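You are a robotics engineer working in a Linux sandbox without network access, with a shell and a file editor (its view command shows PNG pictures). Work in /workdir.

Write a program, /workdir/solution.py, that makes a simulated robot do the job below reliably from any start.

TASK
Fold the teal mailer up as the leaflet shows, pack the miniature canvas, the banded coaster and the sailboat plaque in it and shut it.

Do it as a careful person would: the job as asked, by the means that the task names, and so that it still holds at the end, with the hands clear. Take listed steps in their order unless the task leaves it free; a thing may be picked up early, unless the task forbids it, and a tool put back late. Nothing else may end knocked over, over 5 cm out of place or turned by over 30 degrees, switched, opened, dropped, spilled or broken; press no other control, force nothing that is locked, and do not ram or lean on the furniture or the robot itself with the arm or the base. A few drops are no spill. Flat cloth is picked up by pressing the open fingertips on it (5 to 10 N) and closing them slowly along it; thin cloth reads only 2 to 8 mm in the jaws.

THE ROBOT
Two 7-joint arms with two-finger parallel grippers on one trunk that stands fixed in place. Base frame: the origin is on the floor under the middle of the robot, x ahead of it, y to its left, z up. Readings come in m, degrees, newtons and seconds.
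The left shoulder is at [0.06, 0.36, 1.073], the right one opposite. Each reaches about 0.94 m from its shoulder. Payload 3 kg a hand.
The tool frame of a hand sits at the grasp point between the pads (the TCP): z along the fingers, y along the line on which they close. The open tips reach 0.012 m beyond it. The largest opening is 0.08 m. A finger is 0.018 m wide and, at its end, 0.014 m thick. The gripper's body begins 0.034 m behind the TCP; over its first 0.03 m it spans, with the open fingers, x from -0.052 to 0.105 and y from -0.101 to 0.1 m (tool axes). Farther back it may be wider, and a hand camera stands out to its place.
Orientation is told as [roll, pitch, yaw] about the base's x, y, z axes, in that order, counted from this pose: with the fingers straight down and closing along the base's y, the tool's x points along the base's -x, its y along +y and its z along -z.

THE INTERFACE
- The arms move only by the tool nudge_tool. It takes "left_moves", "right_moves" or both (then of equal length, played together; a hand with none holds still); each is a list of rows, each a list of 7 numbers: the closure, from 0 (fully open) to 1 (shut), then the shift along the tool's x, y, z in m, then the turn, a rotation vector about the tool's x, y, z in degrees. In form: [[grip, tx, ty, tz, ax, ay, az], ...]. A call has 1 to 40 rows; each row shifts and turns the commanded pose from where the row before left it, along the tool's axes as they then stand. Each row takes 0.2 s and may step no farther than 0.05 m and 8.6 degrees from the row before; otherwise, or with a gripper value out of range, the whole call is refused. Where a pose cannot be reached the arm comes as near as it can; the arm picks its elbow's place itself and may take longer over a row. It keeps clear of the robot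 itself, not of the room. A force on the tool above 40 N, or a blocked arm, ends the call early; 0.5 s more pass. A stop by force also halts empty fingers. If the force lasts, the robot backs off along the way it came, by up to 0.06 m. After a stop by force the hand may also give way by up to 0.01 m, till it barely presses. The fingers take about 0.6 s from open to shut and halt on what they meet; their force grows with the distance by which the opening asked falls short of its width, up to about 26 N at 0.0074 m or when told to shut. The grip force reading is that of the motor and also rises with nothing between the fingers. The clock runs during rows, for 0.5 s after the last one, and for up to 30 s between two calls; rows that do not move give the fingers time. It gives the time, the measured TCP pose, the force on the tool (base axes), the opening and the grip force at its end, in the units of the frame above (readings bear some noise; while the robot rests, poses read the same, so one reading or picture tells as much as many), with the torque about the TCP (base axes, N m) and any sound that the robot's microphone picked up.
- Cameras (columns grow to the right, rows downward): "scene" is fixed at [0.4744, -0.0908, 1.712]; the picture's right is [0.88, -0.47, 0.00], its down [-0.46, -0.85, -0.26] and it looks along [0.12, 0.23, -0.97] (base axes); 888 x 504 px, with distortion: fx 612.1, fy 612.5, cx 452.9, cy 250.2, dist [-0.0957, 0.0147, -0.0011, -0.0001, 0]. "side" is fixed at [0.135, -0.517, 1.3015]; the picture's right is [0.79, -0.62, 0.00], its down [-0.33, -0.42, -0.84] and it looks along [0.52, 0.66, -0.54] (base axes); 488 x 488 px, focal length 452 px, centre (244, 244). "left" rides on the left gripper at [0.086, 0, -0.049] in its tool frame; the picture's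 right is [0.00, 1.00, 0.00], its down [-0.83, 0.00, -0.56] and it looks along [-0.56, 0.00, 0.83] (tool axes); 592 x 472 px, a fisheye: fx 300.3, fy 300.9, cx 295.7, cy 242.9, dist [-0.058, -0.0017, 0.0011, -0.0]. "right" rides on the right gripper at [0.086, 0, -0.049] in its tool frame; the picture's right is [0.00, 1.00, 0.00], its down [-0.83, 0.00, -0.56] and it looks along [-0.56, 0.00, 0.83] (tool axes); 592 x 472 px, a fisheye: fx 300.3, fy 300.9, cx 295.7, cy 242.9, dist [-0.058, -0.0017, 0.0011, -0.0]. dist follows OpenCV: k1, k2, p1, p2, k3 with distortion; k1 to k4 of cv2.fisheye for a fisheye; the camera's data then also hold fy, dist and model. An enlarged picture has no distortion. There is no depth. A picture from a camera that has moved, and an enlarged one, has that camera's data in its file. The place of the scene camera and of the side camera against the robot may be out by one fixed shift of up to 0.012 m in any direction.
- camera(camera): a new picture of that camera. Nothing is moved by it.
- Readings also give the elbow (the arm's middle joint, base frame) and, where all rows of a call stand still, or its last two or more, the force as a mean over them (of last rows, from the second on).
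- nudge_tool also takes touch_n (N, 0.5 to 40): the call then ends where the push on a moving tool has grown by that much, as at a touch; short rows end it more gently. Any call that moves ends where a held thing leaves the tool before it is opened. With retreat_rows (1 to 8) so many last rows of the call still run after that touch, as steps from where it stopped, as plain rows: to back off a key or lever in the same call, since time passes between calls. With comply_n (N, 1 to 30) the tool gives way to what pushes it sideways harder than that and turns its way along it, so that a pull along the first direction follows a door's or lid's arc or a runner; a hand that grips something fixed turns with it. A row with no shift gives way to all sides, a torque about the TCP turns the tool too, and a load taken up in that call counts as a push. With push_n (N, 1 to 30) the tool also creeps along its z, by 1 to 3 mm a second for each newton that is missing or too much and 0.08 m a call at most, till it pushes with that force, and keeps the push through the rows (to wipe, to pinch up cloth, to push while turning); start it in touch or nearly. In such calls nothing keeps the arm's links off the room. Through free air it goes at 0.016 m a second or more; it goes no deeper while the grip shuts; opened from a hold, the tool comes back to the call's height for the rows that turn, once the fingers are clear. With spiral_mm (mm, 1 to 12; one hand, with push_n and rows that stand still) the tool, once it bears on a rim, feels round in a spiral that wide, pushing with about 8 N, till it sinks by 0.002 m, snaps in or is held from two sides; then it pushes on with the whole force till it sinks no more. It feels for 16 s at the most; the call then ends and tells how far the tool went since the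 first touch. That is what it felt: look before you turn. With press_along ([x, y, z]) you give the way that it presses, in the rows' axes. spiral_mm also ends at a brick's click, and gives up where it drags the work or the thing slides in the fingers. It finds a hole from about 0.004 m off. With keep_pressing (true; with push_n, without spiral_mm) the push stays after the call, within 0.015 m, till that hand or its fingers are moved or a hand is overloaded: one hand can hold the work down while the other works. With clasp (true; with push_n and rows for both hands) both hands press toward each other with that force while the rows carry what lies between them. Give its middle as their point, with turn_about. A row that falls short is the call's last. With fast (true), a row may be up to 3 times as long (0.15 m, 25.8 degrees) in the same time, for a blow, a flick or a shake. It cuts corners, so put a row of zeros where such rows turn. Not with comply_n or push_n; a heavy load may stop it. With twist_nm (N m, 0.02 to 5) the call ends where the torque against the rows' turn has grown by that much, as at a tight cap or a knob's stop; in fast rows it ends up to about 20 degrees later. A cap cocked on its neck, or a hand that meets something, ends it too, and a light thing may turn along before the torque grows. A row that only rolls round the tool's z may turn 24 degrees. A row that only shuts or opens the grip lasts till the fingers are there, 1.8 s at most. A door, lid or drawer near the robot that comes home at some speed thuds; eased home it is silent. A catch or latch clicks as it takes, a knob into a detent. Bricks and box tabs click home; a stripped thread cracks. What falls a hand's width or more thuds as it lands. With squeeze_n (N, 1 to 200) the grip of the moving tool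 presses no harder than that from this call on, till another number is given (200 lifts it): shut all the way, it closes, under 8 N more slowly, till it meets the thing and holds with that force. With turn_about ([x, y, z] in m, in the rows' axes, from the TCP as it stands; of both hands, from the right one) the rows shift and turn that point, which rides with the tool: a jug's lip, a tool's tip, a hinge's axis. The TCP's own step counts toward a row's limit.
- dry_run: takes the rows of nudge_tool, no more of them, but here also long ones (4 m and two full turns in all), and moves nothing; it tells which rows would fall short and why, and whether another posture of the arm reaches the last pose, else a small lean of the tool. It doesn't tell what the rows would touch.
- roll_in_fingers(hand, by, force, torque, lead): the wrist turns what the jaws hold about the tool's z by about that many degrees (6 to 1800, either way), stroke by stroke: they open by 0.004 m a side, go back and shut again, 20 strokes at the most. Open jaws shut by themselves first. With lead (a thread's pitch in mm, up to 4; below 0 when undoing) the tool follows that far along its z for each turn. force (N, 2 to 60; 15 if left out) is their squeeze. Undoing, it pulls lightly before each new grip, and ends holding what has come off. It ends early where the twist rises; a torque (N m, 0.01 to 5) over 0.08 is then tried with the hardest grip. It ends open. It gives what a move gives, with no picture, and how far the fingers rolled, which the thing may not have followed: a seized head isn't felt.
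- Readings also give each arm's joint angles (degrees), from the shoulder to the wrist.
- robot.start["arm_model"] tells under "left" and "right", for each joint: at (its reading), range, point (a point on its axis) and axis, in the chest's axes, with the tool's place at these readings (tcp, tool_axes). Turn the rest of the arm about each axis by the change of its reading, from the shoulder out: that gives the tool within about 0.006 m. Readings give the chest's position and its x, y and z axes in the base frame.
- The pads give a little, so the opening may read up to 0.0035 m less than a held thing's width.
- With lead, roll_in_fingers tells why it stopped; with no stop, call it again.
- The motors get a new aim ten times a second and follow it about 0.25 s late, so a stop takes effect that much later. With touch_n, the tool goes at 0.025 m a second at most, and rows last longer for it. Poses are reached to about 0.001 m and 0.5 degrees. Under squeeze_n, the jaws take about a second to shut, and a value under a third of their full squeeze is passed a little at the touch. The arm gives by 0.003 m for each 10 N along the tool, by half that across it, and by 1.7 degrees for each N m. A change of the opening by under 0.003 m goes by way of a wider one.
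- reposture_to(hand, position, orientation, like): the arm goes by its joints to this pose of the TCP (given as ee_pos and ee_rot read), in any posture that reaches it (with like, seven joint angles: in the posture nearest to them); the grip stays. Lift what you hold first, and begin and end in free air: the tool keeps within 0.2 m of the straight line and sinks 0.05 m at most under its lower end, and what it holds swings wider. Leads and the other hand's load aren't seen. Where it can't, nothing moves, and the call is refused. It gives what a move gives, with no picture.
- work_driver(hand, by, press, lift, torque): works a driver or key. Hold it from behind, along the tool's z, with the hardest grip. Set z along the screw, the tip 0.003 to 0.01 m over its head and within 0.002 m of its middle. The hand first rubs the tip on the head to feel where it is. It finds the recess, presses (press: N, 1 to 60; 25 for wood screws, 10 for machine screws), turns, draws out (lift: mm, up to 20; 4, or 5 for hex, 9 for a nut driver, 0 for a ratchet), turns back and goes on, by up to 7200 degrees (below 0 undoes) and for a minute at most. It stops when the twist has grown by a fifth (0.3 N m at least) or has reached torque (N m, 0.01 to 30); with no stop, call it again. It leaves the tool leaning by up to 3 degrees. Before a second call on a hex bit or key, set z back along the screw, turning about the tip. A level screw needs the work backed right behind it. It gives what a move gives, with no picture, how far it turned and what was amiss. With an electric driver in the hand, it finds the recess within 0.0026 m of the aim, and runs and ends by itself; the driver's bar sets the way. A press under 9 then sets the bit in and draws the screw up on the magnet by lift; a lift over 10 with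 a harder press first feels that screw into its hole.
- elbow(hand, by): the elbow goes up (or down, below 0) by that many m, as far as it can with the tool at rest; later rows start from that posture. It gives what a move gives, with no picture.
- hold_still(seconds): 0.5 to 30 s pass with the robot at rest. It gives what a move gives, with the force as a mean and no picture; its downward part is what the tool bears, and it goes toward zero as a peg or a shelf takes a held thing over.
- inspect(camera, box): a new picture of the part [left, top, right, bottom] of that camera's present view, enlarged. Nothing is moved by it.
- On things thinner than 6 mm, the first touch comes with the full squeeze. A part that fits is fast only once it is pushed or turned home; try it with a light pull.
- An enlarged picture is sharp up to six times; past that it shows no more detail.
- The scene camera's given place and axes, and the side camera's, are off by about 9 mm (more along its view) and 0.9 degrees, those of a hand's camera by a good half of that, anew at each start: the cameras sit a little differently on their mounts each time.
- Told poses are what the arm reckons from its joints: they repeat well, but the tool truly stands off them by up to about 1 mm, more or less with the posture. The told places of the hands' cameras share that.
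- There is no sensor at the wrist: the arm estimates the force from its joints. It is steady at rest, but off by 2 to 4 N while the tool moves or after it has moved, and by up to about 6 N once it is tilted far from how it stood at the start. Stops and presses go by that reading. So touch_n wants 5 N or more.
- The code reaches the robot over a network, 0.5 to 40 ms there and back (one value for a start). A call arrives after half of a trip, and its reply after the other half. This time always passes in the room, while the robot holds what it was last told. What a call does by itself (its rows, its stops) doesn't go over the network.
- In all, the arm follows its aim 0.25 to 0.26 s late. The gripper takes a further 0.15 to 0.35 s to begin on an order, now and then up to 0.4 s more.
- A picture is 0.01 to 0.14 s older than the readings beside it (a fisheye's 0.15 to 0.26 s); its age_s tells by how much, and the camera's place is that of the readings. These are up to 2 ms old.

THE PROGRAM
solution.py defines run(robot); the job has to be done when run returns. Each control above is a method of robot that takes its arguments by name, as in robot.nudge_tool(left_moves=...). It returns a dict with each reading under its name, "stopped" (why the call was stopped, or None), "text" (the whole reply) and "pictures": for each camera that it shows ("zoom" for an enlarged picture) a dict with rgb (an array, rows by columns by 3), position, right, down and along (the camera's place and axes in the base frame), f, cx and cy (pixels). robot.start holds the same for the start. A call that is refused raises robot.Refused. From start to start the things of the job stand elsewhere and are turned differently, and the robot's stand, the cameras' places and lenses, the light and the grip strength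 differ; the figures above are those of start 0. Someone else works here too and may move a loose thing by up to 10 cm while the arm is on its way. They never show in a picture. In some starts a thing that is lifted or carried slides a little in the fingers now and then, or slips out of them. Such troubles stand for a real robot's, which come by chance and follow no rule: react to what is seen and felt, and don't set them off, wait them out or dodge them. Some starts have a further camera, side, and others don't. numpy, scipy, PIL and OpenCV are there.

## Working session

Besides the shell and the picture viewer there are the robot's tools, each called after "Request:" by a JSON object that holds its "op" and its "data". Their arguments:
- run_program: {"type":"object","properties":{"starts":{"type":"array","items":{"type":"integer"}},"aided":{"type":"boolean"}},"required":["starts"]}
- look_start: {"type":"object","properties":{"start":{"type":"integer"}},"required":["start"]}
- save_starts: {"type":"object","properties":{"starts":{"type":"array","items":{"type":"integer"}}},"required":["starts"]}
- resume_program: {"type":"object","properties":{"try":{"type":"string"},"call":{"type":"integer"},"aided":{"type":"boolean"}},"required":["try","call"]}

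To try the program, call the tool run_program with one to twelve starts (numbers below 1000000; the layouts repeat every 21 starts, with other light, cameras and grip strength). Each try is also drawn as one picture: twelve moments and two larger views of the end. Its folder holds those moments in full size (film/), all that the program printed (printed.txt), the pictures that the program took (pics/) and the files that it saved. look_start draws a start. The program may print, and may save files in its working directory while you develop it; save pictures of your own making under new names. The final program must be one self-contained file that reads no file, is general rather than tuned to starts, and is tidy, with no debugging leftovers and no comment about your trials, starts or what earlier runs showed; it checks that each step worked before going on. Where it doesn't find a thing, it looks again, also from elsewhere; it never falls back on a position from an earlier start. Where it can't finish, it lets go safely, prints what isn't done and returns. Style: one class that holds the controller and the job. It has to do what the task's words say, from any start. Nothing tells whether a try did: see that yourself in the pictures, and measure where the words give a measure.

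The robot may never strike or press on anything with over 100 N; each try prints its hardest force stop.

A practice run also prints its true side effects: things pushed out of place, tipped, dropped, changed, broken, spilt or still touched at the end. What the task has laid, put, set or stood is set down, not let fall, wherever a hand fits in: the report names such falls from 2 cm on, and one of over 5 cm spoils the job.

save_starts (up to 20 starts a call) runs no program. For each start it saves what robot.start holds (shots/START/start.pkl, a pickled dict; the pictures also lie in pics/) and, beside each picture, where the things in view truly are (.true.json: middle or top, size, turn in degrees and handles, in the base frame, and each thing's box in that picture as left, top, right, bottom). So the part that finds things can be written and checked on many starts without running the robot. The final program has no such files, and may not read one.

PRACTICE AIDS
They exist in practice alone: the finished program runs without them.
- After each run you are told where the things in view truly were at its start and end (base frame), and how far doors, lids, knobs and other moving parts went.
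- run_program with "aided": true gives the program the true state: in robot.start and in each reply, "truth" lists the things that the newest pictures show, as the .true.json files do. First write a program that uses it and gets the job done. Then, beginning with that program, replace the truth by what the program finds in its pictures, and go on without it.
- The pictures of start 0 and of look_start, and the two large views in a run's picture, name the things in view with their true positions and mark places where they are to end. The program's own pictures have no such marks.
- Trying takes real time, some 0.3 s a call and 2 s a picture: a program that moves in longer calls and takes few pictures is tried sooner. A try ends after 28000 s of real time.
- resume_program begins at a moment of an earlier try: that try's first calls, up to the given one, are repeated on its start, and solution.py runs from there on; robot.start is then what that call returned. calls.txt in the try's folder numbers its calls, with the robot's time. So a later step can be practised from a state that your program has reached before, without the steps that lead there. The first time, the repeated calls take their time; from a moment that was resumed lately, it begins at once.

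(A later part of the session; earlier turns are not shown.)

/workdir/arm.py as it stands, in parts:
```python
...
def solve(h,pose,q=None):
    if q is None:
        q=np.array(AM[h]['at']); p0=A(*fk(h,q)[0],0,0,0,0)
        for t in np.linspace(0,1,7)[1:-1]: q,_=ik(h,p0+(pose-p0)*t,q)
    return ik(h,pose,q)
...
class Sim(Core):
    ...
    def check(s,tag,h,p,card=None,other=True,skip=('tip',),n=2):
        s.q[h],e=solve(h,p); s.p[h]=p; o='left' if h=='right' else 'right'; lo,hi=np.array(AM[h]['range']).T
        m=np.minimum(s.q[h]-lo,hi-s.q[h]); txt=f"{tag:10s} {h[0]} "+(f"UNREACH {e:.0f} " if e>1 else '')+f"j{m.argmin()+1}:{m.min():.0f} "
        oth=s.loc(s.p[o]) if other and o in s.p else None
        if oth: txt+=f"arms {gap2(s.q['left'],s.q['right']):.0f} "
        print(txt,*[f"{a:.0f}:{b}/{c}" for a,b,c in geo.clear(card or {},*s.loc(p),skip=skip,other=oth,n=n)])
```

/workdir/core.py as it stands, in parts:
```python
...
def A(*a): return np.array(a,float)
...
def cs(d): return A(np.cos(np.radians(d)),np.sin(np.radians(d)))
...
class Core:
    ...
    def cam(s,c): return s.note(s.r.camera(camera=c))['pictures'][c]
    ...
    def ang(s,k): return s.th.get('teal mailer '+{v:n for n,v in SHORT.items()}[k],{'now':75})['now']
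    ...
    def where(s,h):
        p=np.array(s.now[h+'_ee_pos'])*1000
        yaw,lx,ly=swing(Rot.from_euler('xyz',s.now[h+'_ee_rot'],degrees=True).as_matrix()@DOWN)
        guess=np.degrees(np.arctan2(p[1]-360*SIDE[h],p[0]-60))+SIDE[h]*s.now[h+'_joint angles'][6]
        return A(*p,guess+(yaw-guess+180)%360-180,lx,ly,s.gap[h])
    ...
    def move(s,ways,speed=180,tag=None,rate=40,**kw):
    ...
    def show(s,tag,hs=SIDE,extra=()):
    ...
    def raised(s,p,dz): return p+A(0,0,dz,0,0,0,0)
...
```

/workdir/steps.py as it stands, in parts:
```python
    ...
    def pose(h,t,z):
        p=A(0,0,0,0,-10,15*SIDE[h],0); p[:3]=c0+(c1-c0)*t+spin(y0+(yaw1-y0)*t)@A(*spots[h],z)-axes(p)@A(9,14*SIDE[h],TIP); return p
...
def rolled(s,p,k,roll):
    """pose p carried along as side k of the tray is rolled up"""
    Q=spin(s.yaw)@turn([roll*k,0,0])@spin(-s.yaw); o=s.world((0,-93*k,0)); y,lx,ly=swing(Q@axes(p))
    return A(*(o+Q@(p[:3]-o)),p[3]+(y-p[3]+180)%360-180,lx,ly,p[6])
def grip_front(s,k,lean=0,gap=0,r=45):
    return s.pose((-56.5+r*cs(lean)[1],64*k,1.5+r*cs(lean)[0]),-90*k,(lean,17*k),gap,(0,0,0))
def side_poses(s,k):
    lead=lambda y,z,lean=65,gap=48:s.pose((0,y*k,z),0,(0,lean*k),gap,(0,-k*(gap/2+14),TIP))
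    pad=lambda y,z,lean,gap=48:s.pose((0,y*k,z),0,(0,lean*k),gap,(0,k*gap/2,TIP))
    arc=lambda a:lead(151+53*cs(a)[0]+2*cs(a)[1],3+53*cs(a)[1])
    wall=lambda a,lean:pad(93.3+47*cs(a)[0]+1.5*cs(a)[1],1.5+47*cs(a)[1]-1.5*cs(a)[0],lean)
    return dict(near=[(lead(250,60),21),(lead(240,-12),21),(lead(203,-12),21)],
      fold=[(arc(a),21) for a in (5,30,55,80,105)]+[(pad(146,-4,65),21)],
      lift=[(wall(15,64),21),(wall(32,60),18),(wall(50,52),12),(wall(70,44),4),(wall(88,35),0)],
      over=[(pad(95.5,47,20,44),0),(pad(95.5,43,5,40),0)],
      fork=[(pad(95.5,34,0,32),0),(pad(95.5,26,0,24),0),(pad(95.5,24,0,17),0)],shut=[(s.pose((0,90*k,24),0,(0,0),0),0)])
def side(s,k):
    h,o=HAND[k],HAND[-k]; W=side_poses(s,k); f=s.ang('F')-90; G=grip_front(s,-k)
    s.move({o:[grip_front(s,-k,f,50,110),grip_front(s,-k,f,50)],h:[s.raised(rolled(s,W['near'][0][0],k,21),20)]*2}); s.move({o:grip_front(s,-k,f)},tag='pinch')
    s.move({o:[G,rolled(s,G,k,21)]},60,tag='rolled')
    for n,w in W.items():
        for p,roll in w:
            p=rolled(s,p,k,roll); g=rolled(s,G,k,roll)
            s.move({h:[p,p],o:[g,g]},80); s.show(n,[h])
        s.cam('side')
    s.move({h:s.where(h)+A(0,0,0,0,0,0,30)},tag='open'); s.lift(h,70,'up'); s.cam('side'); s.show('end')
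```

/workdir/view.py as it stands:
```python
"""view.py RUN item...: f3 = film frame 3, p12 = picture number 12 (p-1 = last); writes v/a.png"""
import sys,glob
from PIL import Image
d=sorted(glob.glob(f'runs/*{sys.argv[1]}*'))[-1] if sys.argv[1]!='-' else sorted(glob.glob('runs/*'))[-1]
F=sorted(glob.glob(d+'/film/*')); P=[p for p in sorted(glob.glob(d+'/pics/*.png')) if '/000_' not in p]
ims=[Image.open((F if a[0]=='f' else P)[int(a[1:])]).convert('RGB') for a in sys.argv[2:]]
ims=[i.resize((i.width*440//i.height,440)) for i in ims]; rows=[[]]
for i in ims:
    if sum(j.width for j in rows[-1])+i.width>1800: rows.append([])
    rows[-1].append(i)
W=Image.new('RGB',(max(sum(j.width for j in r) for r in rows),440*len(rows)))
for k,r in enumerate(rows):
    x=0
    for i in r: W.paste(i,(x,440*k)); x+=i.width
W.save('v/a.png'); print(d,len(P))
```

View /workdir/v/a.png

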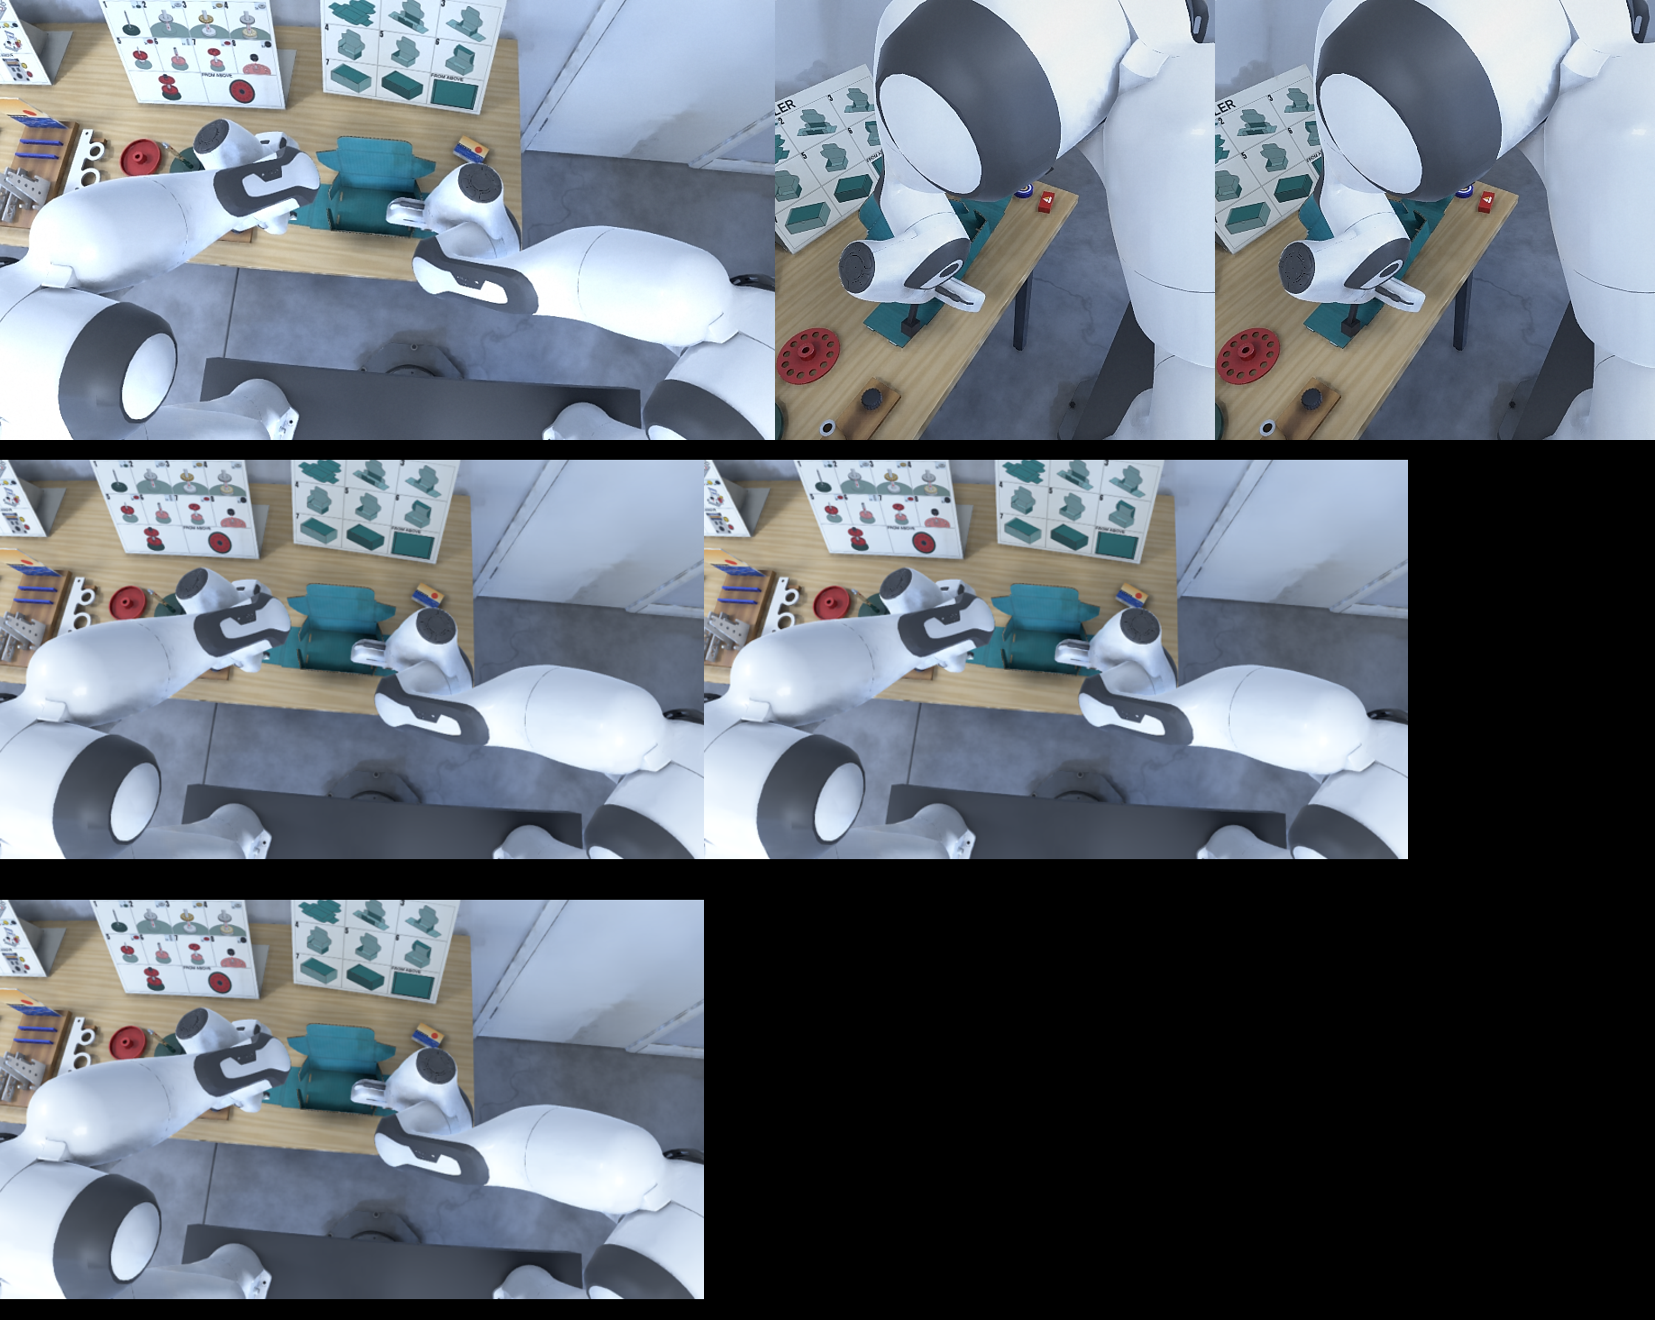

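```bash
cd /workdir
python - <<'E'
s=open('steps.py').read()
s=s[:s.index('def side_poses')]
s+='''def side_poses(s,k):
    pad=lambda y,z,lean=44,gap=80:s.pose((0,y*k,z),0,(0,lean*k),gap,(0,k*gap/2,TIP))
    arc=lambda a,r=50:pad(151.3+r*cs(a)[0]+2*cs(a)[1],3+r*cs(a)[1]-2*cs(a)[0])
    wall=lambda a,lean,gap=80,r=45:pad(93.3+r*cs(a)[0]+1.5*cs(a)[1],1.5+r*cs(a)[1]-1.5*cs(a)[0],lean,gap)
    return dict(near=[(pad(235,40),7),(pad(228,-22),7),(pad(203,-22),7)],
      fold=[(pad(203,0),7)]+[(arc(a),7) for a in (25,50,75,100,125)],
      back=[(arc(90),7),(pad(175,30),7),(pad(165,-15),7),(pad(140,-15),7)],
      lift=[(pad(140,0),7),(wall(20,44),6),(wall(40,42),4),(wall(60,38),0),(wall(75,36),0),(wall(88,35),0)],
      over=[(pad(95.5,47,35,44),0),(pad(95.5,47,20,44),0),(pad(95.5,43,5,40),0)],
      fork=[(pad(95.5,34,0,32),0),(pad(95.5,26,0,24),0),(pad(95.5,24,0,17),0)],shut=[(s.pose((0,90*k,24),0,(0,0),0),0)])
def side(s,k):
    h,o=HAND[k],HAND[-k]; W=side_poses(s,k); f=s.ang('F')-90; G=grip_front(s,-k,f)
    s.move({o:[grip_front(s,-k,f,50,110),grip_front(s,-k,f,50)],h:[s.raised(rolled(s,W['near'][0][0],k,7),20)]*2}); s.move({o:grip_front(s,-k,f)},tag='pinch')
    s.move({o:[G,rolled(s,G,k,7)]},60,tag='rolled')
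    for n,w in W.items():
        for p,roll in w:
            p=rolled(s,p,k,roll); g=rolled(s,G,k,roll)
            s.move({h:[p,p],o:[g,g]},80); s.show(n,[h])
        s.cam(h)
    s.move({h:s.where(h)+A(0,0,0,0,0,0,30)},tag='open'); s.lift(h,70,'up'); s.cam(h); s.show('end')
'''
open('steps.py','w').write(s)
E
cat > t.py <<'E'
from arm import *
from steps import *
s=Sim((540,140),0); k=-1
card=dict(F=75,B=76,lid=9,eLF=70,eLB=70,eRF=70,eRB=70)
s.check('G','left',grip_front(s,1,-15),card)
for n,w in side_poses(s,k).items():
    for p,roll in w:
        s.p['left']=rolled(s,grip_front(s,1,-15),k,roll); s.q['left']=solve('left',s.p['left'])[0]
        s.check(n,'right',rolled(s,p,k,roll),card,skip=())
E
python t.py
```

```text
G          l j7:30  3:root+/F 4:root-/F
near       r j4:46 arms 210  70:tip+/wR 71:tip-/table
near       r j4:50 arms 203  9:tip-/table 18:body/table
near       r j4:52 arms 179  3:tip-/Ri 6:tip-/table
fold       r j4:51 arms 178  25:tip-/Ri 28:tip-/table
fold       r j4:50 arms 172  46:tip-/Ri 49:tip-/table
fold       r j4:50 arms 162  44:small/wR 60:body/wR
fold       r j4:52 arms 145  35:small/wR 57:tip-/eRF
fold       r j4:54 arms 125  27:small/wR 39:tip-/eRF
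fold       r j6:56 arms 105  20:tip-/eRF 24:small/wR
back       r j4:53 arms 134  31:small/wR 46:tip-/eRF
back       r j4:52 arms 151  36:small/wR 51:tip-/Ri
back       r j6:54 arms 142  5:tip-/Ri 8:tip-/table
back       r j6:52 arms 119  2:tip-/Ro 5:tip-/table
lift       r j6:53 arms 118  17:tip-/Ro 20:tip-/table
lift       r j6:55 arms 113  22:small/wR 24:tip-/eRB
lift       r j6:55 arms 98  18:tip-/eRB 22:small/wR
lift       r j6:54 arms 72  10:tip-/eRB 21:small/wR
lift       r j6:52 arms 57  6:tip-/eRB 16:neck-/eRB
lift       r j6:52 arms 46  4:tip-/eRB 10:neck-/eRB
over       r j6:51 arms 56  5:tip-/eRB 10:neck-/eRB
over       r j6:53 arms 43  5:tip-/eRB 11:neck-/eRB
over       r j2:61 arms 26  5:tip-/eRB 10:neck-/eRB
fork       r j2:59 arms 21  3:tip-/eRB 7:neck-/eRB
fork       r j2:59 arms 25  1:tip-/eRB 5:neck-/eRB
fork       r j2:59 arms 28  1:tip-/eRF 5:neck-/eRB
shut       r j2:59 arms 31  3:tip-/eRF 5:neck-/eRB
```

Request:
{"op": "resume_program", "data": {"try": "031_start8", "call": 102, "aided": true}}

```text
start 8: the program ran to its end; ended at 203 s after 27 calls; force stops 3, the hardest at 45 N; side effects: mailer front is still touched; mailer right inner is still touched; picture: runs/035_start8/film.png
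truly, at the start (base frame, m): teal mailer middle [0.504, 0.18, 0.741], turned -89.0 degrees; miniature canvas middle [0.714, -0.089, 0.748], turned -118.0 degrees; teal mailer inside top [0.508, 0.181, 0.743], turned -89.0 degrees; banded coaster middle [0.514, -0.156, 0.748], turned 57.0 degrees; sailboat plaque middle [0.439, -0.141, 0.749], turned -77.0 degrees; teal mailer left back ear middle [0.586, 0.297, 0.741], turned to 0.0 degrees (shut 90.0, open 0.0); teal mailer left lid wing middle [0.672, 0.286, 0.741], turned to 0.0 degrees (shut 90.0, open 0.0); teal mailer back wall middle [0.589, 0.182, 0.741], turned to -0.0 degrees (shut 90.0, open 0.0); teal mailer left outer wall middle [0.502, 0.303, 0.741], turned to -0.0 degrees (shut 90.0, open 0.0); teal mailer lid middle [0.673, 0.183, 0.741], turned to -0.0 degrees (shut 90.0, open 0.0); teal mailer left wall top middle [0.501, 0.335, 0.741], turned to 0.0 degrees (shut 90.0, open 0.0); teal mailer left inner wall middle [0.501, 0.367, 0.741], turned to 0.0 degrees (shut 90.0, open 0.0); holed disc middle [0.635, 0.459, 0.75], turned -90.0 degrees; teal mailer tuck flap middle [0.753, 0.184, 0.741], turned to -0.0 degrees (shut 90.0, open 0.0); teal mailer right inner wall middle [0.507, -0.006, 0.741], turned to 0.0 degrees (shut 90.0, open 0.0); teal mailer left front ear middle [0.418, 0.294, 0.741], turned to -0.0 degrees (shut 90.0, open 0.0)
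truly, at the end (base frame, m): teal mailer middle [0.541, 0.165, 0.745], turned -86.0 degrees; miniature canvas middle [0.714, -0.089, 0.748], turned -118.0 degrees; teal mailer inside top [0.545, 0.166, 0.746], turned -86.0 degrees; banded coaster middle [0.514, -0.156, 0.748], turned 57.0 degrees; sailboat plaque middle [0.439, -0.141, 0.749], turned -77.0 degrees; teal mailer right inner wall middle [0.551, 0.02, 0.815], turned to -26.2 degrees (shut 90.0, open 0.0); teal mailer right wall top middle [0.55, 0.031, 0.785], turned to 49.2 degrees (shut 90.0, open 0.0); teal mailer left front ear middle [0.495, 0.259, 0.781], turned to 71.3 degrees (shut 90.0, open 0.0); teal mailer front wall middle [0.478, 0.16, 0.773], turned to 75.3 degrees (shut 90.0, open 0.0); teal mailer right outer wall middle [0.549, 0.051, 0.762], turned to 45.8 degrees (shut 90.0, open 0.0); teal mailer right front ear middle [0.507, 0.065, 0.774], turned to 72.6 degrees (shut 90.0, open 0.0); teal mailer right back ear middle [0.591, 0.068, 0.775], turned to 69.2 degrees (shut 90.0, open 0.0); teal mailer right lid wing middle [0.632, 0.064, 0.851], turned to 0.6 degrees (shut 90.0, open 0.0); teal mailer left outer wall middle [0.534, 0.288, 0.75], turned to 0.5 degrees (shut 90.0, open 0.0); teal mailer left back ear middle [0.579, 0.266, 0.782], turned to 68.2 degrees (shut 90.0, open 0.0); teal mailer left wall top middle [0.532, 0.32, 0.751], turned to 0.6 degrees (shut 90.0, open 0.0)
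truly, parts that move: teal mailer left back ear turns from 90 (shut) to 0 (open) degrees: 0 at the start, 0 to 68.4 on the way, 68.2 at the end; teal mailer left lid wing turns from 90 (shut) to 0 (open) degrees: 0 at the start, 0 to 0 on the way, -0 at the end; teal mailer back wall turns from 90 (shut) to 0 (open) degrees: -0 at the start, -0 to 75.8 on the way, 75.7 at the end; teal mailer left outer wall turns from 90 (shut) to 0 (open) degrees: -0 at the start, -0 to 6.9 on the way, 0.5 at the end; teal mailer lid turns from 90 (shut) to 0 (open) degrees: -0 at the start, -0 to -0 on the way, -0 at the end; teal mailer left wall top turns from 90 (shut) to 0 (open) degrees: 0 at the start, -0.5 to 0.7 on the way, 0.6 at the end; teal mailer left inner wall turns from 90 (shut) to 0 (open) degrees: 0 at the start, 0 to 0.5 on the way, 0.5 at the end; teal mailer tuck flap turns from 90 (shut) to 0 (open) degrees: -0 at the start, -0 to -0 on the way, -0 at the end
76 eLF=72 eLB=68 eRF=69 M[2, 3, 2] 2/0
[180] rolled |L [-65 65 38] F[ 1 -2 0] op2.8 | Lo=6 eRB=67 M[2, 4, 14] 2/7
[181] near |R [ 0 -195 103] F[0 0 2] op80.0 | M[2, 4, 13] 2/7
[183] near |R [ 0 -196 41] F[-1 -1 2] op80.0 | M[2, 3, 13] 2/7
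[184] near |R [ -1 -172 38] F[ 0 -2 0] op80.0 | M[2, 4, 13] 2/7
[185] fold |R [ 0 -169 60] F[0 0 0] op80.0 | Ro=2 M[2, 4, 13] 2/7
[186] fold |R [ 1 -161 82] F[ 0 -2 1] op80.0 | Ro=10 Rt=6 Ri=6 M[2, 4, 13] 2/7
[187] fold |R [ -1 -147 98] F[ 2 -2 -1] op80.0 | Ro=16 Rt=11 Ri=10 M[2, 3, 13] 2/7
[189] fold |R [ 0 -125 106] F[-1 -2 1] op80.0 | Lo=4 Ro=34 Rt=8 Ri=7 M[3, 7, 10] 3/5
[190] fold |R [ 0 -104 106] F[ 0 -2 0] op80.0 | Ro=47 Rt=6 Ri=4 eRF=72 eRB=71 M[3, 7, 10] 3/4
[191] fold |R [ 1 -86 95] F[ 2 -4 4] op80.0 | Lo=1 Ro=64 Rt=2 Ri=-0 eRF=80 eRB=79 M[3, 11, 3] 4/1
[193] back |R [ -1 -112 107] F[ 1 0 -1] op80.0 | F=74 Ro=50 Ri=2 eRF=73 eRB=72 M[3, 9, 5] 4/2
[194] back |R [ 0 -137 86] F[ 0 -1 0] op80.0 | Ro=34 eRF=69 eRB=67 M[4, 10, 5] 4/2
[195] back |R [ 0 -135 40] F[ 0 -5 3] op80.0 | F=76 Ro=26 M[3, 15, 4] 4/1
[196] back |R [ 3 -114 39] F[ 1 -16 5] op80.0 | Ro=2 Rt=33 Ri=25 M[4, 19, 5] 5/2
[197] lift |R [ 3 -110 55] F[ 4 -21 6] op80.0 | Ro=16 Rt=37 Ri=10 M[4, 19, 5] 5/2
[198] lift |R [ 3 -105 68] F[ 6 -27 16] op80.0 | Ro=29 Rt=34 Ri=0 M[4, 20, 5] 6/2
[199] None |R [ 3 -105 69] F[ 0 -2 2] op80.0 err[ 3. -10. 0. -0.2 -0.3 1.4] |L [-65 65 36] F[-2 1 0] op2.8 err[0.3 2.1 0.7 0.7 0.1 0.5] | Ro=32 Rt=23 M[4, 20, 5] 5/2 stopped in row 2 (right hand): the force on the tool passed its limit at 42 N (the readings are from after the stop); the commanded pose is now the me
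[199] lift |R [ 3 -105 69] F[ 0 -2 2] op80.0 | M[4, 20, 5] 5/2
[200] lift |R [ 6 -96 73] F[ 3 -26 16] op80.0 | Ro=36 Rt=36 Ri=-13 M[3, 25, 5] 7/2
[201] None |R [ 7 -95 73] F[ 1 -4 3] op80.0 err[ 6.2 -21. 5.1 -0.1 0.3 1. ] |L [-67 70 36] F[-1 2 -2] op2.8 err[-1.7 9.1 2.1 1.3 -0.2 -0.3] | Rt=29 Ri=-8 M[2, 25, 5] 5/2 stopped in row 2 (right hand): the force on the tool passed its limit at 45 N (the readings are from after the stop); the commanded pose is now the me
[201] lift |R [ 7 -95 73] F[ 1 -4 3] op80.0 | M[2, 25, 5] 5/2
[202] None |R [ 8 -83 80] F[ 0 -1 0] op80.0 err[ 7.3 -18.6 10.6 -0.5 0.4 2.5] |L [-67 70 35] F[1 1 0] op2.8 err[-1.6 9.4 1.8 1.5 -0.1 -0.4] | Ro=45 Rt=50 Ri=-27 eRF=72 eRB=69 M[2, 25, 5] 5/2 stopped in row 4 (right hand): the force on the tool passed its limit at 40 N (the readings are from after the stop); the commanded pose is now the me
STOPPED
```

```bash
cd /workdir; cut -c1-170 runs/033_start8/printed.txt; echo; tail -n 14 runs/031_start8/printed.txt | cut -c1-170; python view.py - p1 p2 p3 f11; ls runs/035_start8/pics
```

```text
[180] pinch |L [-66 51 34] F[ 1 -1 -1] op2.8 | F=75 B=76 eLF=72 eLB=68 eRF=69 M[2, 4, 2] 3/0
[182] rolled |L [-56 57 43] F[ 0 -3 0] op2.8 | F=90 Lo=10 M[1, 3, 19] 0/10
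[183] under |R [ 0 -214 34] F[ 0 -1 1] op0.0 | eRB=67 M[1, 3, 19] 0/10
[184] level |L [-56 51 36] F[-1 1 2] op2.8 |R [ 0 -199 39] F[-1 -1 1] op0.0 | Lo=1 Ro=13 Rt=18 Ri=13 M[1, 2, 2] 0/0
[186] curl |R [ 1 -180 51] F[ 0 -4 0] op0.0 | Ro=11 Rt=43 M[1, 3, 2] 1/0
[187] curl |R [ 0 -158 60] F[ 1 -4 -2] op0.0 | F=88 Ro=14 Rt=67 M[1, 2, 2] 0/0
[188] over |R [ -1 -158 60] F[ 1 -1 1] op50.2 | F=90 Ro=2 Rt=54 Ri=2 M[0, 1, 1] 0/0
[189] over |R [ 0 -142 69] F[ 0 -1 0] op50.2 | Ro=8 Rt=62 Ri=4 M[0, 2, 1] 0/0
[191] over |R [ 0 -124 73] F[ 1 -2 1] op50.2 | Rt=77 Ri=7 M[0, 2, 2] 0/0
[192] over |R [ -1 -106 74] F[ 0 -1 1] op50.2 | Ro=3 Rt=87 M[0, 2, 2] 0/0
[193] over |R [ 0 -93 70] F[1 0 0] op50.2 | Ro=1 Rt=43 Ri=0 lid=10 M[-1, 1, 2] 0/0
[194] over |R [ 0 -87 58] F[ 1 -1 0] op50.2 | M[-1, 1, 2] 0/0
[195] fork |R [ -1 -83 48] F[ 0 -1 3] op42.2 | M[-1, 1, 2] 0/0
[196] fork |R [ 0 -80 38] F[ 1 -1 2] op34.1 | M[-1, 1, 2] 0/0
[198] fork |R [ 0 -85 27] F[0 0 1] op28.2 | eRF=71 M[-1, 1, 2] 0/0
[199] fork |R [ 0 -87 23] F[1 0 2] op19.2 | eRF=69 M[-1, 1, 2] 0/0
[200] shut |R [ 0 -91 25] F[ 0 0 -1] op0.0 | eRF=77 M[-2, 1, 1] -1/0
[201] open |R [ 0 -91 25] F[-1 1 -1] op30.1 | eRF=69 M[-1, 1, 2] 0/0
[203] up |R [ 0 -91 95] F[0 1 1] op30.1 | M[-1, 1, 2] 0/0
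[203] end |L [-57 51 36] F[1 0 3] op2.8 |R [ 0 -91 95] F[0 1 1] op30.1 | M[-1, 1, 1] 0/0

[189] over |R [ 0.2 -155.3 89.9] F[-0.6 -0.2 1.4] op79.4 | F=90 Rt=18 eLF=72 eLB=68 eRF=69 eRB=66 M[0, 2, 2] 0/0
[190] over |R [ -0. -133.9 87.5] F[ 1.5 -1.1 0.7] op79.4 | F=90 Rt=18 eLF=72 eLB=68 eRF=69 eRB=66 M[0, 2, 2] 0/0
[191] over |R [ -0. -116. 80.] F[0.6 0. 1. ] op79.4 | F=90 Rt=18 eLF=72 eLB=68 eRF=69 eRB=66 M[0, 2, 2] 0/0
[193] over |R [ -0.4 -99.9 65.7] F[ 1. -0.1 0.4] op79.4 | F=90 Rt=18 eLF=72 eLB=68 eRF=69 eRB=66 M[0, 2, 2] 0/0
[194] over |R [ 0.7 -99.9 52.1] F[ 0.1 -1.3 0.6] op79.4 | F=90 B=76 Rt=18 eLF=72 eLB=68 eRF=69 eRB=66 M[0, 2, 2] 0/0
[195] fork |R [ -0.9 -93.7 50.2] F[-0.1 -1. 1.4] op65.4 | F=90 B=76 Rt=18 eLF=72 eLB=68 eRF=69 eRB=66 M[0, 2, 2] 0/0
[197] fork |R [ 0.5 -87.1 45.6] F[-0.1 -0.2 2.1] op50.5 | F=90 B=76 Rt=18 eLF=72 eLB=68 eRF=69 eRB=66 M[0, 2, 2] 0/0
[198] fork |R [ 1. -81. 40.9] F[-0.3 -2.2 3.9] op36.6 err[ 0.9 1. 2.9 0.6 -0.2 -0.1] | F=91 B=76 Rt=18 eLF=72 eLB=68 eRF=72 eRB=66 M[-1, 2, 1] 0/0
[199] fork |R [ -0.8 -84.5 24.7] F[ 1.7 -0.1 2. ] op27.6 err[-0.8 -0.5 -2.3 -0.3 0. 0.1] | F=91 B=76 Rt=18 eLF=72 eLB=68 eRF=69 eRB=66 M[-2, 2, 1] 0/0
[200] fork |R [ -0.5 -87.4 23.6] F[-0.9 0.4 0.9] op18.6 | F=90 B=76 Rt=18 eLF=72 eLB=68 eRF=66 eRB=66 M[-1, 2, 1] 0/0
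[202] shut |R [ 0.3 -89.8 24.4] F[-0.4 1. -0.2] op0.0 | F=90 B=76 Rt=18 eLF=72 eLB=68 eRF=65 eRB=66 M[-1, 2, 1] 0/0
[203] open |R [ 0.2 -89.8 24.4] F[-1.1 0.8 0.2] op30.1 | F=90 B=76 Rt=18 eLF=72 eLB=68 eRF=65 eRB=66 M[-1, 2, 2] 0/0
[204] up |R [ -0.2 -89.9 94.9] F[1.1 0.3 0.3] op30.1 | F=90 Rt=18 eLF=72 eLB=68 eRF=65 eRB=66 lid=10 M[-1, 2, 2] 0/0
[204] end |L [-56.7 50.4 35.2] F[-0.2 -0.3 3.8] op2.8 |R [ -0.2 -89.9 94.9] F[1.1 0.3 0.3] op30.1 | F=90 Rt=18 eLF=72 eLB=68 eRF=65 eRB=66 lid=10 M[-1, 2, 2] 0/0
runs/035_start8 6
138_scene.json
138_scene.png
139_scene.json
139_scene.png
146_right.json
146_right.png
154_right.json
154_right.png
160_right.json
160_right.png
167_side.json
167_side.png
```

View /workdir/v/a.png

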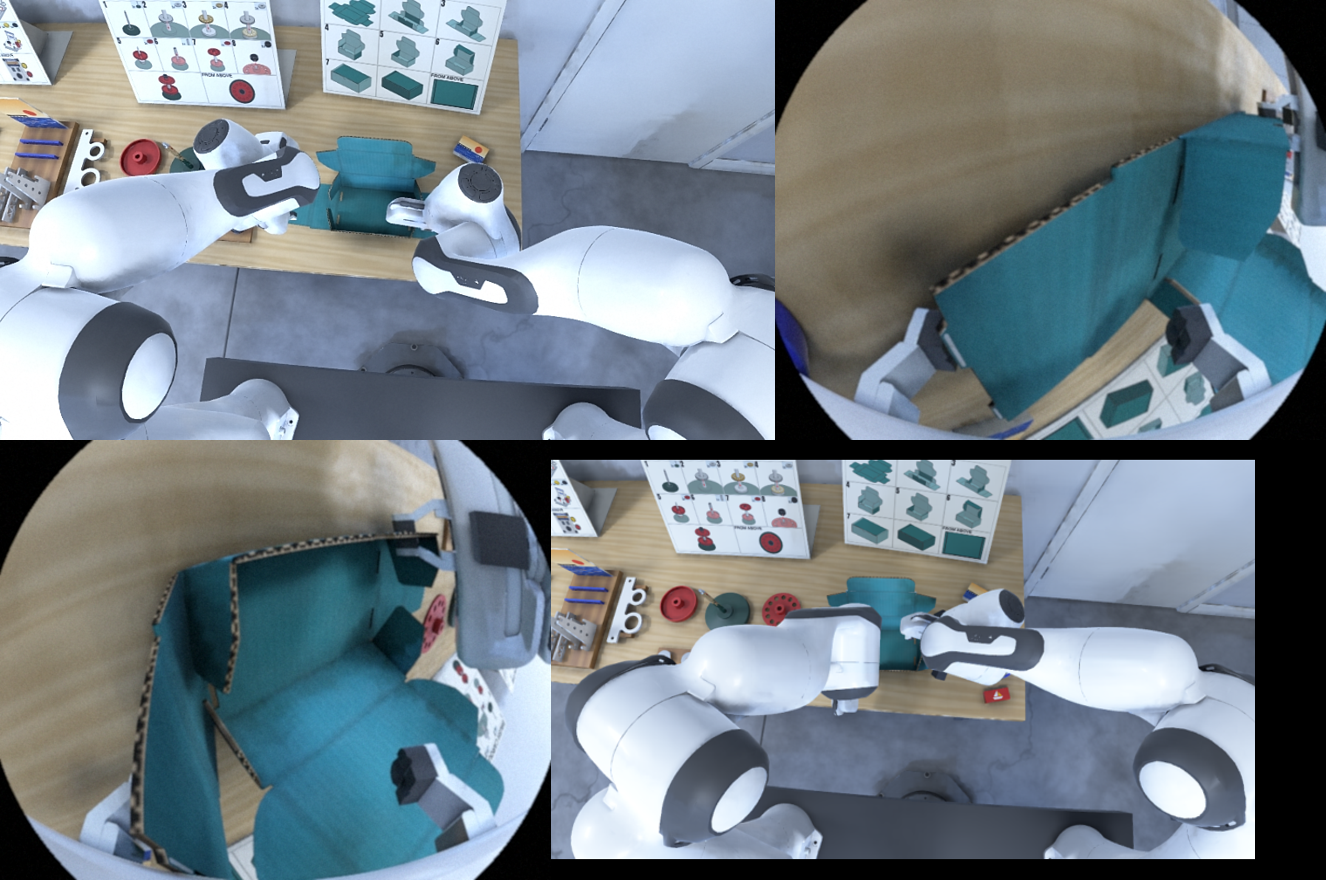

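```bash
cd /workdir
python - <<'E'
s=open('steps.py').read()
a=s.index('def side_poses'); b=s.index('def side(')
s=s[:a]+'''def side_poses(s,k):
    pad=lambda y,z,lean=44,gap=80:s.pose((0,y*k,z),0,(0,lean*k),gap,(0,k*gap/2,TIP))
    lead=lambda y,z,lean=30,gap=50:s.pose((0,y*k,z),0,(0,lean*k),gap,(0,-k*(gap/2+14),TIP))
    arc=lambda a,lean,r=106:pad(93.3+r*cs(a)[0]+2*cs(a)[1],1.5+r*cs(a)[1]-2*cs(a)[0],lean)
    return dict(near=[(pad(235,40),7),(pad(228,-22),7),(pad(203,-22),7)],
      up=[(pad(203,0),7),(arc(15,44),4),(arc(30,42),0),(arc(50,38,102),0),(arc(70,30,98),0),(arc(92,25,95),0)],
      back=[(arc(70,25,110),0),(arc(50,25,135),0),(lead(170,135),0),(lead(205,110),0),(lead(200,68),0)],
      fold=[(lead(160,80),0),(lead(125,92),0),(lead(95,96),0),(lead(68,88),0),(lead(48,70,30,42),0)],
      over=[(pad(96,43,15,40),0),(pad(96,42,5,38),0)],
      fork=[(pad(96,34,0,32),0),(pad(96,26,0,24),0),(pad(96,24,0,17),0)],shut=[(s.pose((0,90*k,24),0,(0,0),0),0)])
'''+s[b:]
s=s.replace("s.show(n,[h])\n        s.cam(h)","s.show(n,[h])\n            if n in ('over','fork'): s.cam(h)\n        s.cam(h)")
open('steps.py','w').write(s)
E
python t.py | tail -n 16
```

```text
back       r j4:54 arms 77  34:small/wR 55:tip-/eRF
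back       r j4:49 arms 115  50:small/wR 62:body/tuck
back       r j4:45 arms 171  77:tip+/wR 80:neck+/wR
back       r j4:43 arms 196  71:tip-/table 80:body/table
back       r j4:46 arms 184  29:tip-/table 38:body/table
fold       r j4:48 arms 149  39:tip-/Ri 41:tip-/table
fold       r j4:50 arms 120  41:tip+/eRF 46:small/wR
fold       r j4:52 arms 95  26:small/wR 35:tip+/eRF
fold       r j6:52 arms 70  17:tip-/eRB 22:small/wR
fold       r j6:49 arms 49  4:tip-/eRB 8:neck-/eRB
over       r j6:55 arms 40  5:tip-/eRB 9:neck-/eRB
over       r j2:61 arms 28  5:tip-/eRB 9:neck-/eRB
fork       r j2:59 arms 21  3:tip-/eRB 7:neck-/eRB
fork       r j2:59 arms 25  1:tip-/eRB 5:neck-/eRB
fork       r j2:59 arms 28  1:tip-/eRF 5:neck-/eRB
shut       r j2:59 arms 31  3:tip-/eRF 5:neck-/eRB
```

Request:
{"op": "resume_program", "data": {"try": "031_start8", "call": 102, "aided": true}}

```text
start 8: the program ran to its end; ended at 217 s after 43 calls; force stops 1, the hardest at 47 N; side effects: mailer front is still touched; mailer right side is still touched; mailer right inner is still touched; picture: runs/036_start8/film.png
truly, at the start (base frame, m): teal mailer middle [0.504, 0.18, 0.741], turned -89.0 degrees; miniature canvas middle [0.714, -0.089, 0.748], turned -118.0 degrees; teal mailer inside top [0.508, 0.181, 0.743], turned -89.0 degrees; banded coaster middle [0.514, -0.156, 0.748], turned 57.0 degrees; sailboat plaque middle [0.439, -0.141, 0.749], turned -77.0 degrees; teal mailer left back ear middle [0.586, 0.297, 0.741], turned to 0.0 degrees (shut 90.0, open 0.0); teal mailer left lid wing middle [0.672, 0.286, 0.741], turned to 0.0 degrees (shut 90.0, open 0.0); teal mailer back wall middle [0.589, 0.182, 0.741], turned to -0.0 degrees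 (shut 90.0, open 0.0); teal mailer left outer wall middle [0.502, 0.303, 0.741], turned to -0.0 degrees (shut 90.0, open 0.0); teal mailer lid middle [0.673, 0.183, 0.741], turned to -0.0 degrees (shut 90.0, open 0.0); teal mailer left wall top middle [0.501, 0.335, 0.741], turned to 0.0 degrees (shut 90.0, open 0.0); teal mailer left inner wall middle [0.501, 0.367, 0.741], turned to 0.0 degrees (shut 90.0, open 0.0); holed disc middle [0.635, 0.459, 0.75], turned -90.0 degrees; teal mailer tuck flap middle [0.753, 0.184, 0.741], turned to -0.0 degrees (shut 90.0, open 0.0); teal mailer right inner wall middle [0.507, -0.006, 0.741], turned to 0.0 degrees (shut 90.0, open 0.0); teal mailer left front ear middle [0.418, 0.294, 0.741], turned to -0.0 degrees (shut 90.0, open 0.0)
truly, at the end (base frame, m): teal mailer middle [0.542, 0.141, 0.741], turned -89.0 degrees; miniature canvas middle [0.714, -0.089, 0.748], turned -118.0 degrees; teal mailer inside top [0.545, 0.141, 0.743], turned -89.0 degrees; banded coaster middle [0.514, -0.156, 0.748], turned 57.0 degrees; sailboat plaque middle [0.439, -0.141, 0.749], turned -77.0 degrees; teal mailer right inner wall middle [0.543, 0.07, 0.785], turned to 104.5 degrees (shut 90.0, open 0.0); teal mailer right wall top middle [0.543, 0.048, 0.803], turned to 31.6 degrees (shut 90.0, open 0.0); teal mailer right outer wall middle [0.543, 0.047, 0.771], turned to 88.9 degrees (shut 90.0, open 0.0); teal mailer right front ear middle [0.503, 0.05, 0.775], turned to 89.2 degrees (shut 90.0, open 0.0); teal mailer left front ear middle [0.499, 0.238, 0.774], turned to 71.4 degrees (shut 90.0, open 0.0); teal mailer right back ear middle [0.584, 0.051, 0.775], turned to 89.1 degrees (shut 90.0, open 0.0); teal mailer front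 wall middle [0.478, 0.14, 0.769], turned to 75.3 degrees (shut 90.0, open 0.0); teal mailer left outer wall middle [0.54, 0.263, 0.742], turned to 0.5 degrees (shut 90.0, open 0.0); teal mailer right lid wing middle [0.625, 0.039, 0.852], turned to 0.5 degrees (shut 90.0, open 0.0); teal mailer back wall middle [0.607, 0.142, 0.769], turned to 72.1 degrees (shut 90.0, open 0.0); teal mailer left back ear middle [0.583, 0.24, 0.775], turned to 68.3 degrees (shut 90.0, open 0.0)
truly, parts that move: teal mailer left back ear turns from 90 (shut) to 0 (open) degrees: 0 at the start, 0 to 68.4 on the way, 68.3 at the end; teal mailer left lid wing turns from 90 (shut) to 0 (open) degrees: 0 at the start, 0 to 0 on the way, -0 at the end; teal mailer back wall turns from 90 (shut) to 0 (open) degrees: -0 at the start, -0 to 75.8 on the way, 72.1 at the end; teal mailer left outer wall turns from 90 (shut) to 0 (open) degrees: -0 at the start, -0 to 7.5 on the way, 0.5 at the end; teal mailer lid turns from 90 (shut) to 0 (open) degrees: -0 at the start, -0 to 9.5 on the way, 9.5 at the end; teal mailer left wall top turns from 90 (shut) to 0 (open) degrees: 0 at the start, -0.5 to 0 on the way, -0.1 at the end; teal mailer left inner wall turns from 90 (shut) to 0 (open) degrees: 0 at the start, 0 to 0.4 on the way, 0.4 at the end; teal mailer tuck flap turns from 90 (shut) to 0 (open) degrees: -0 at the start, -0 to -0 on the way, -0 at the end
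2.8 | Lo=7 eRB=67 M[2, 2, 13] 2/7
[182] near |R [ 0 -195 104] F[ 0 -1 2] op80.0 | M[2, 4, 14] 2/7
[184] near |R [ -1 -197 42] F[1 0 2] op80.0 | M[2, 3, 13] 2/7
[185] near |R [ 1 -171 39] F[0 0 1] op80.0 | M[2, 3, 13] 2/7
[186] up |R [ 0 -169 59] F[0 0 0] op80.0 | Ro=2 M[2, 3, 13] 2/7
[188] up |R [ 0 -163 74] F[ 2 -4 0] op80.0 | Lo=4 Ro=12 Rt=7 Ri=6 M[2, 3, 8] 2/4
[188] up |R [ 0 -156 79] F[-1 -1 0] op80.0 | Lo=1 Ro=21 Rt=9 Ri=8 M[3, 2, 2] 2/1
[190] up |R [ 0 -128 103] F[-1 -3 -1] op80.0 | Ro=42 eRB=69 M[3, 3, 2] 3/0
[192] up |R [ 0 -95 113] F[ 0 -1 0] op80.0 | Ro=63 Rt=7 Ri=6 eRF=80 eRB=79 M[3, 3, 2] 3/0
[193] up |R [ 0 -56 114] F[1 0 0] op80.0 | Ro=86 eRF=88 eRB=88 lid=10 M[2, 2, 2] 2/0
[194] back |R [ 0 -97 121] F[-1 2 1] op80.0 | Ro=66 Rt=3 Ri=3 eRF=81 eRB=80 M[2, 2, 2] 2/0
[196] back |R [ 1 -145 121] F[ 0 -1 1] op80.0 | Ro=40 Rt=1 Ri=1 eRF=69 eRB=67 M[2, 2, 2] 2/0
[198] back |R [ -1 -204 116] F[-1 1 0] op49.9 | B=72 M[2, 2, 2] 2/0
[199] back |R [ 0 -239 90] F[0 1 1] op49.9 | M[2, 3, 2] 3/0
[200] back |R [ 0 -234 49] F[-1 0 0] op49.9 | M[2, 2, 2] 2/1
[202] fold |R [ 0 -194 61] F[ 2 -2 1] op49.9 | Ro=48 eRF=74 eRB=71 M[2, 2, 2] 2/0
[203] fold |R [ 0 -158 72] F[ 0 -2 -1] op49.9 | Ro=68 Rt=4 Ri=3 eRF=82 eRB=80 M[3, 3, 2] 2/0
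[204] fold |R [ -1 -129 77] F[ 1 -2 1] op49.9 | Ro=86 eRF=88 eRB=88 M[3, 3, 2] 3/0
[205] fold |R [ 1 -102 69] F[-3 -4 2] op49.9 | Ro=94 Rt=18 Ri=13 eRF=106 eRB=102 M[4, 4, 2] 3/0
[206] fold |R [ 1 -79 54] F[-1 -6 8] op41.5 | Ro=98 Rt=59 eRF=123 eRB=118 M[4, 5, 1] 3/0
[208] over |R [ -1 -75 48] F[0 1 4] op40.6 | Ro=92 Rt=48 Ri=62 eRF=99 eRB=100 M[3, 1, 2] 2/0
[210] over |R [ 0 -77 44] F[0 1 7] op37.8 | Ro=89 Rt=40 Ri=86 eRF=91 eRB=92 M[3, 3, 2] 2/0
[211] fork |R [ 0 -77 41] F[-4 3 18] op33.2 | Rt=35 Ri=98 eRF=89 eRB=89 M[2, 3, 1] 2/0
[212] fork |R [ 1 -77 37] F[-5 7 37] op30.7 | Rt=31 Ri=108 M[2, 3, 1] 2/0
[213] None |R [ 1 -77 38] F[0 1 3] op30.7 err[ 1.4 10.4 13.6 0.8 -1.1 -2.2] |L [-65 61 34] F[ 2 0 -1] op2.8 | M[3, 3, 2] 2/0 stopped in row 2 (right hand): the force on the tool passed its limit at 47 N (the readings are from after the stop); the commanded pose is now the me
[213] fork |R [ 1 -77 38] F[0 1 3] op30.7 | M[3, 3, 2] 2/0
[214] shut |R [ 1 -81 37] F[-3 14 25] op30.1 | Rt=29 Ri=110 M[2, -1, 1] 2/0
[216] open |R [ 0 -79 39] F[0 3 2] op32.2 | Rt=32 Ri=104 M[2, 1, 1] 2/0 right hand out of reach, approached as far as the arm can: row 1 (row 1: the arm can't take that pose from this posture; short by 0.0 m and 3.0 degree
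STOPPED
```

```bash
cd /workdir; ls runs/036_start8/pics | grep png | tr '\n' ' '; python view.py 036 p4 p5 p6 p7 p8 p9
```

```text
138_scene.png 139_scene.png 146_right.png 154_right.png 161_right.png 167_right.png 170_right.png 172_right.png 173_right.png 175_right.png 177_right.png 179_right.png 180_right.png 182_right.png 184_side.png runs/036_start8 15
```

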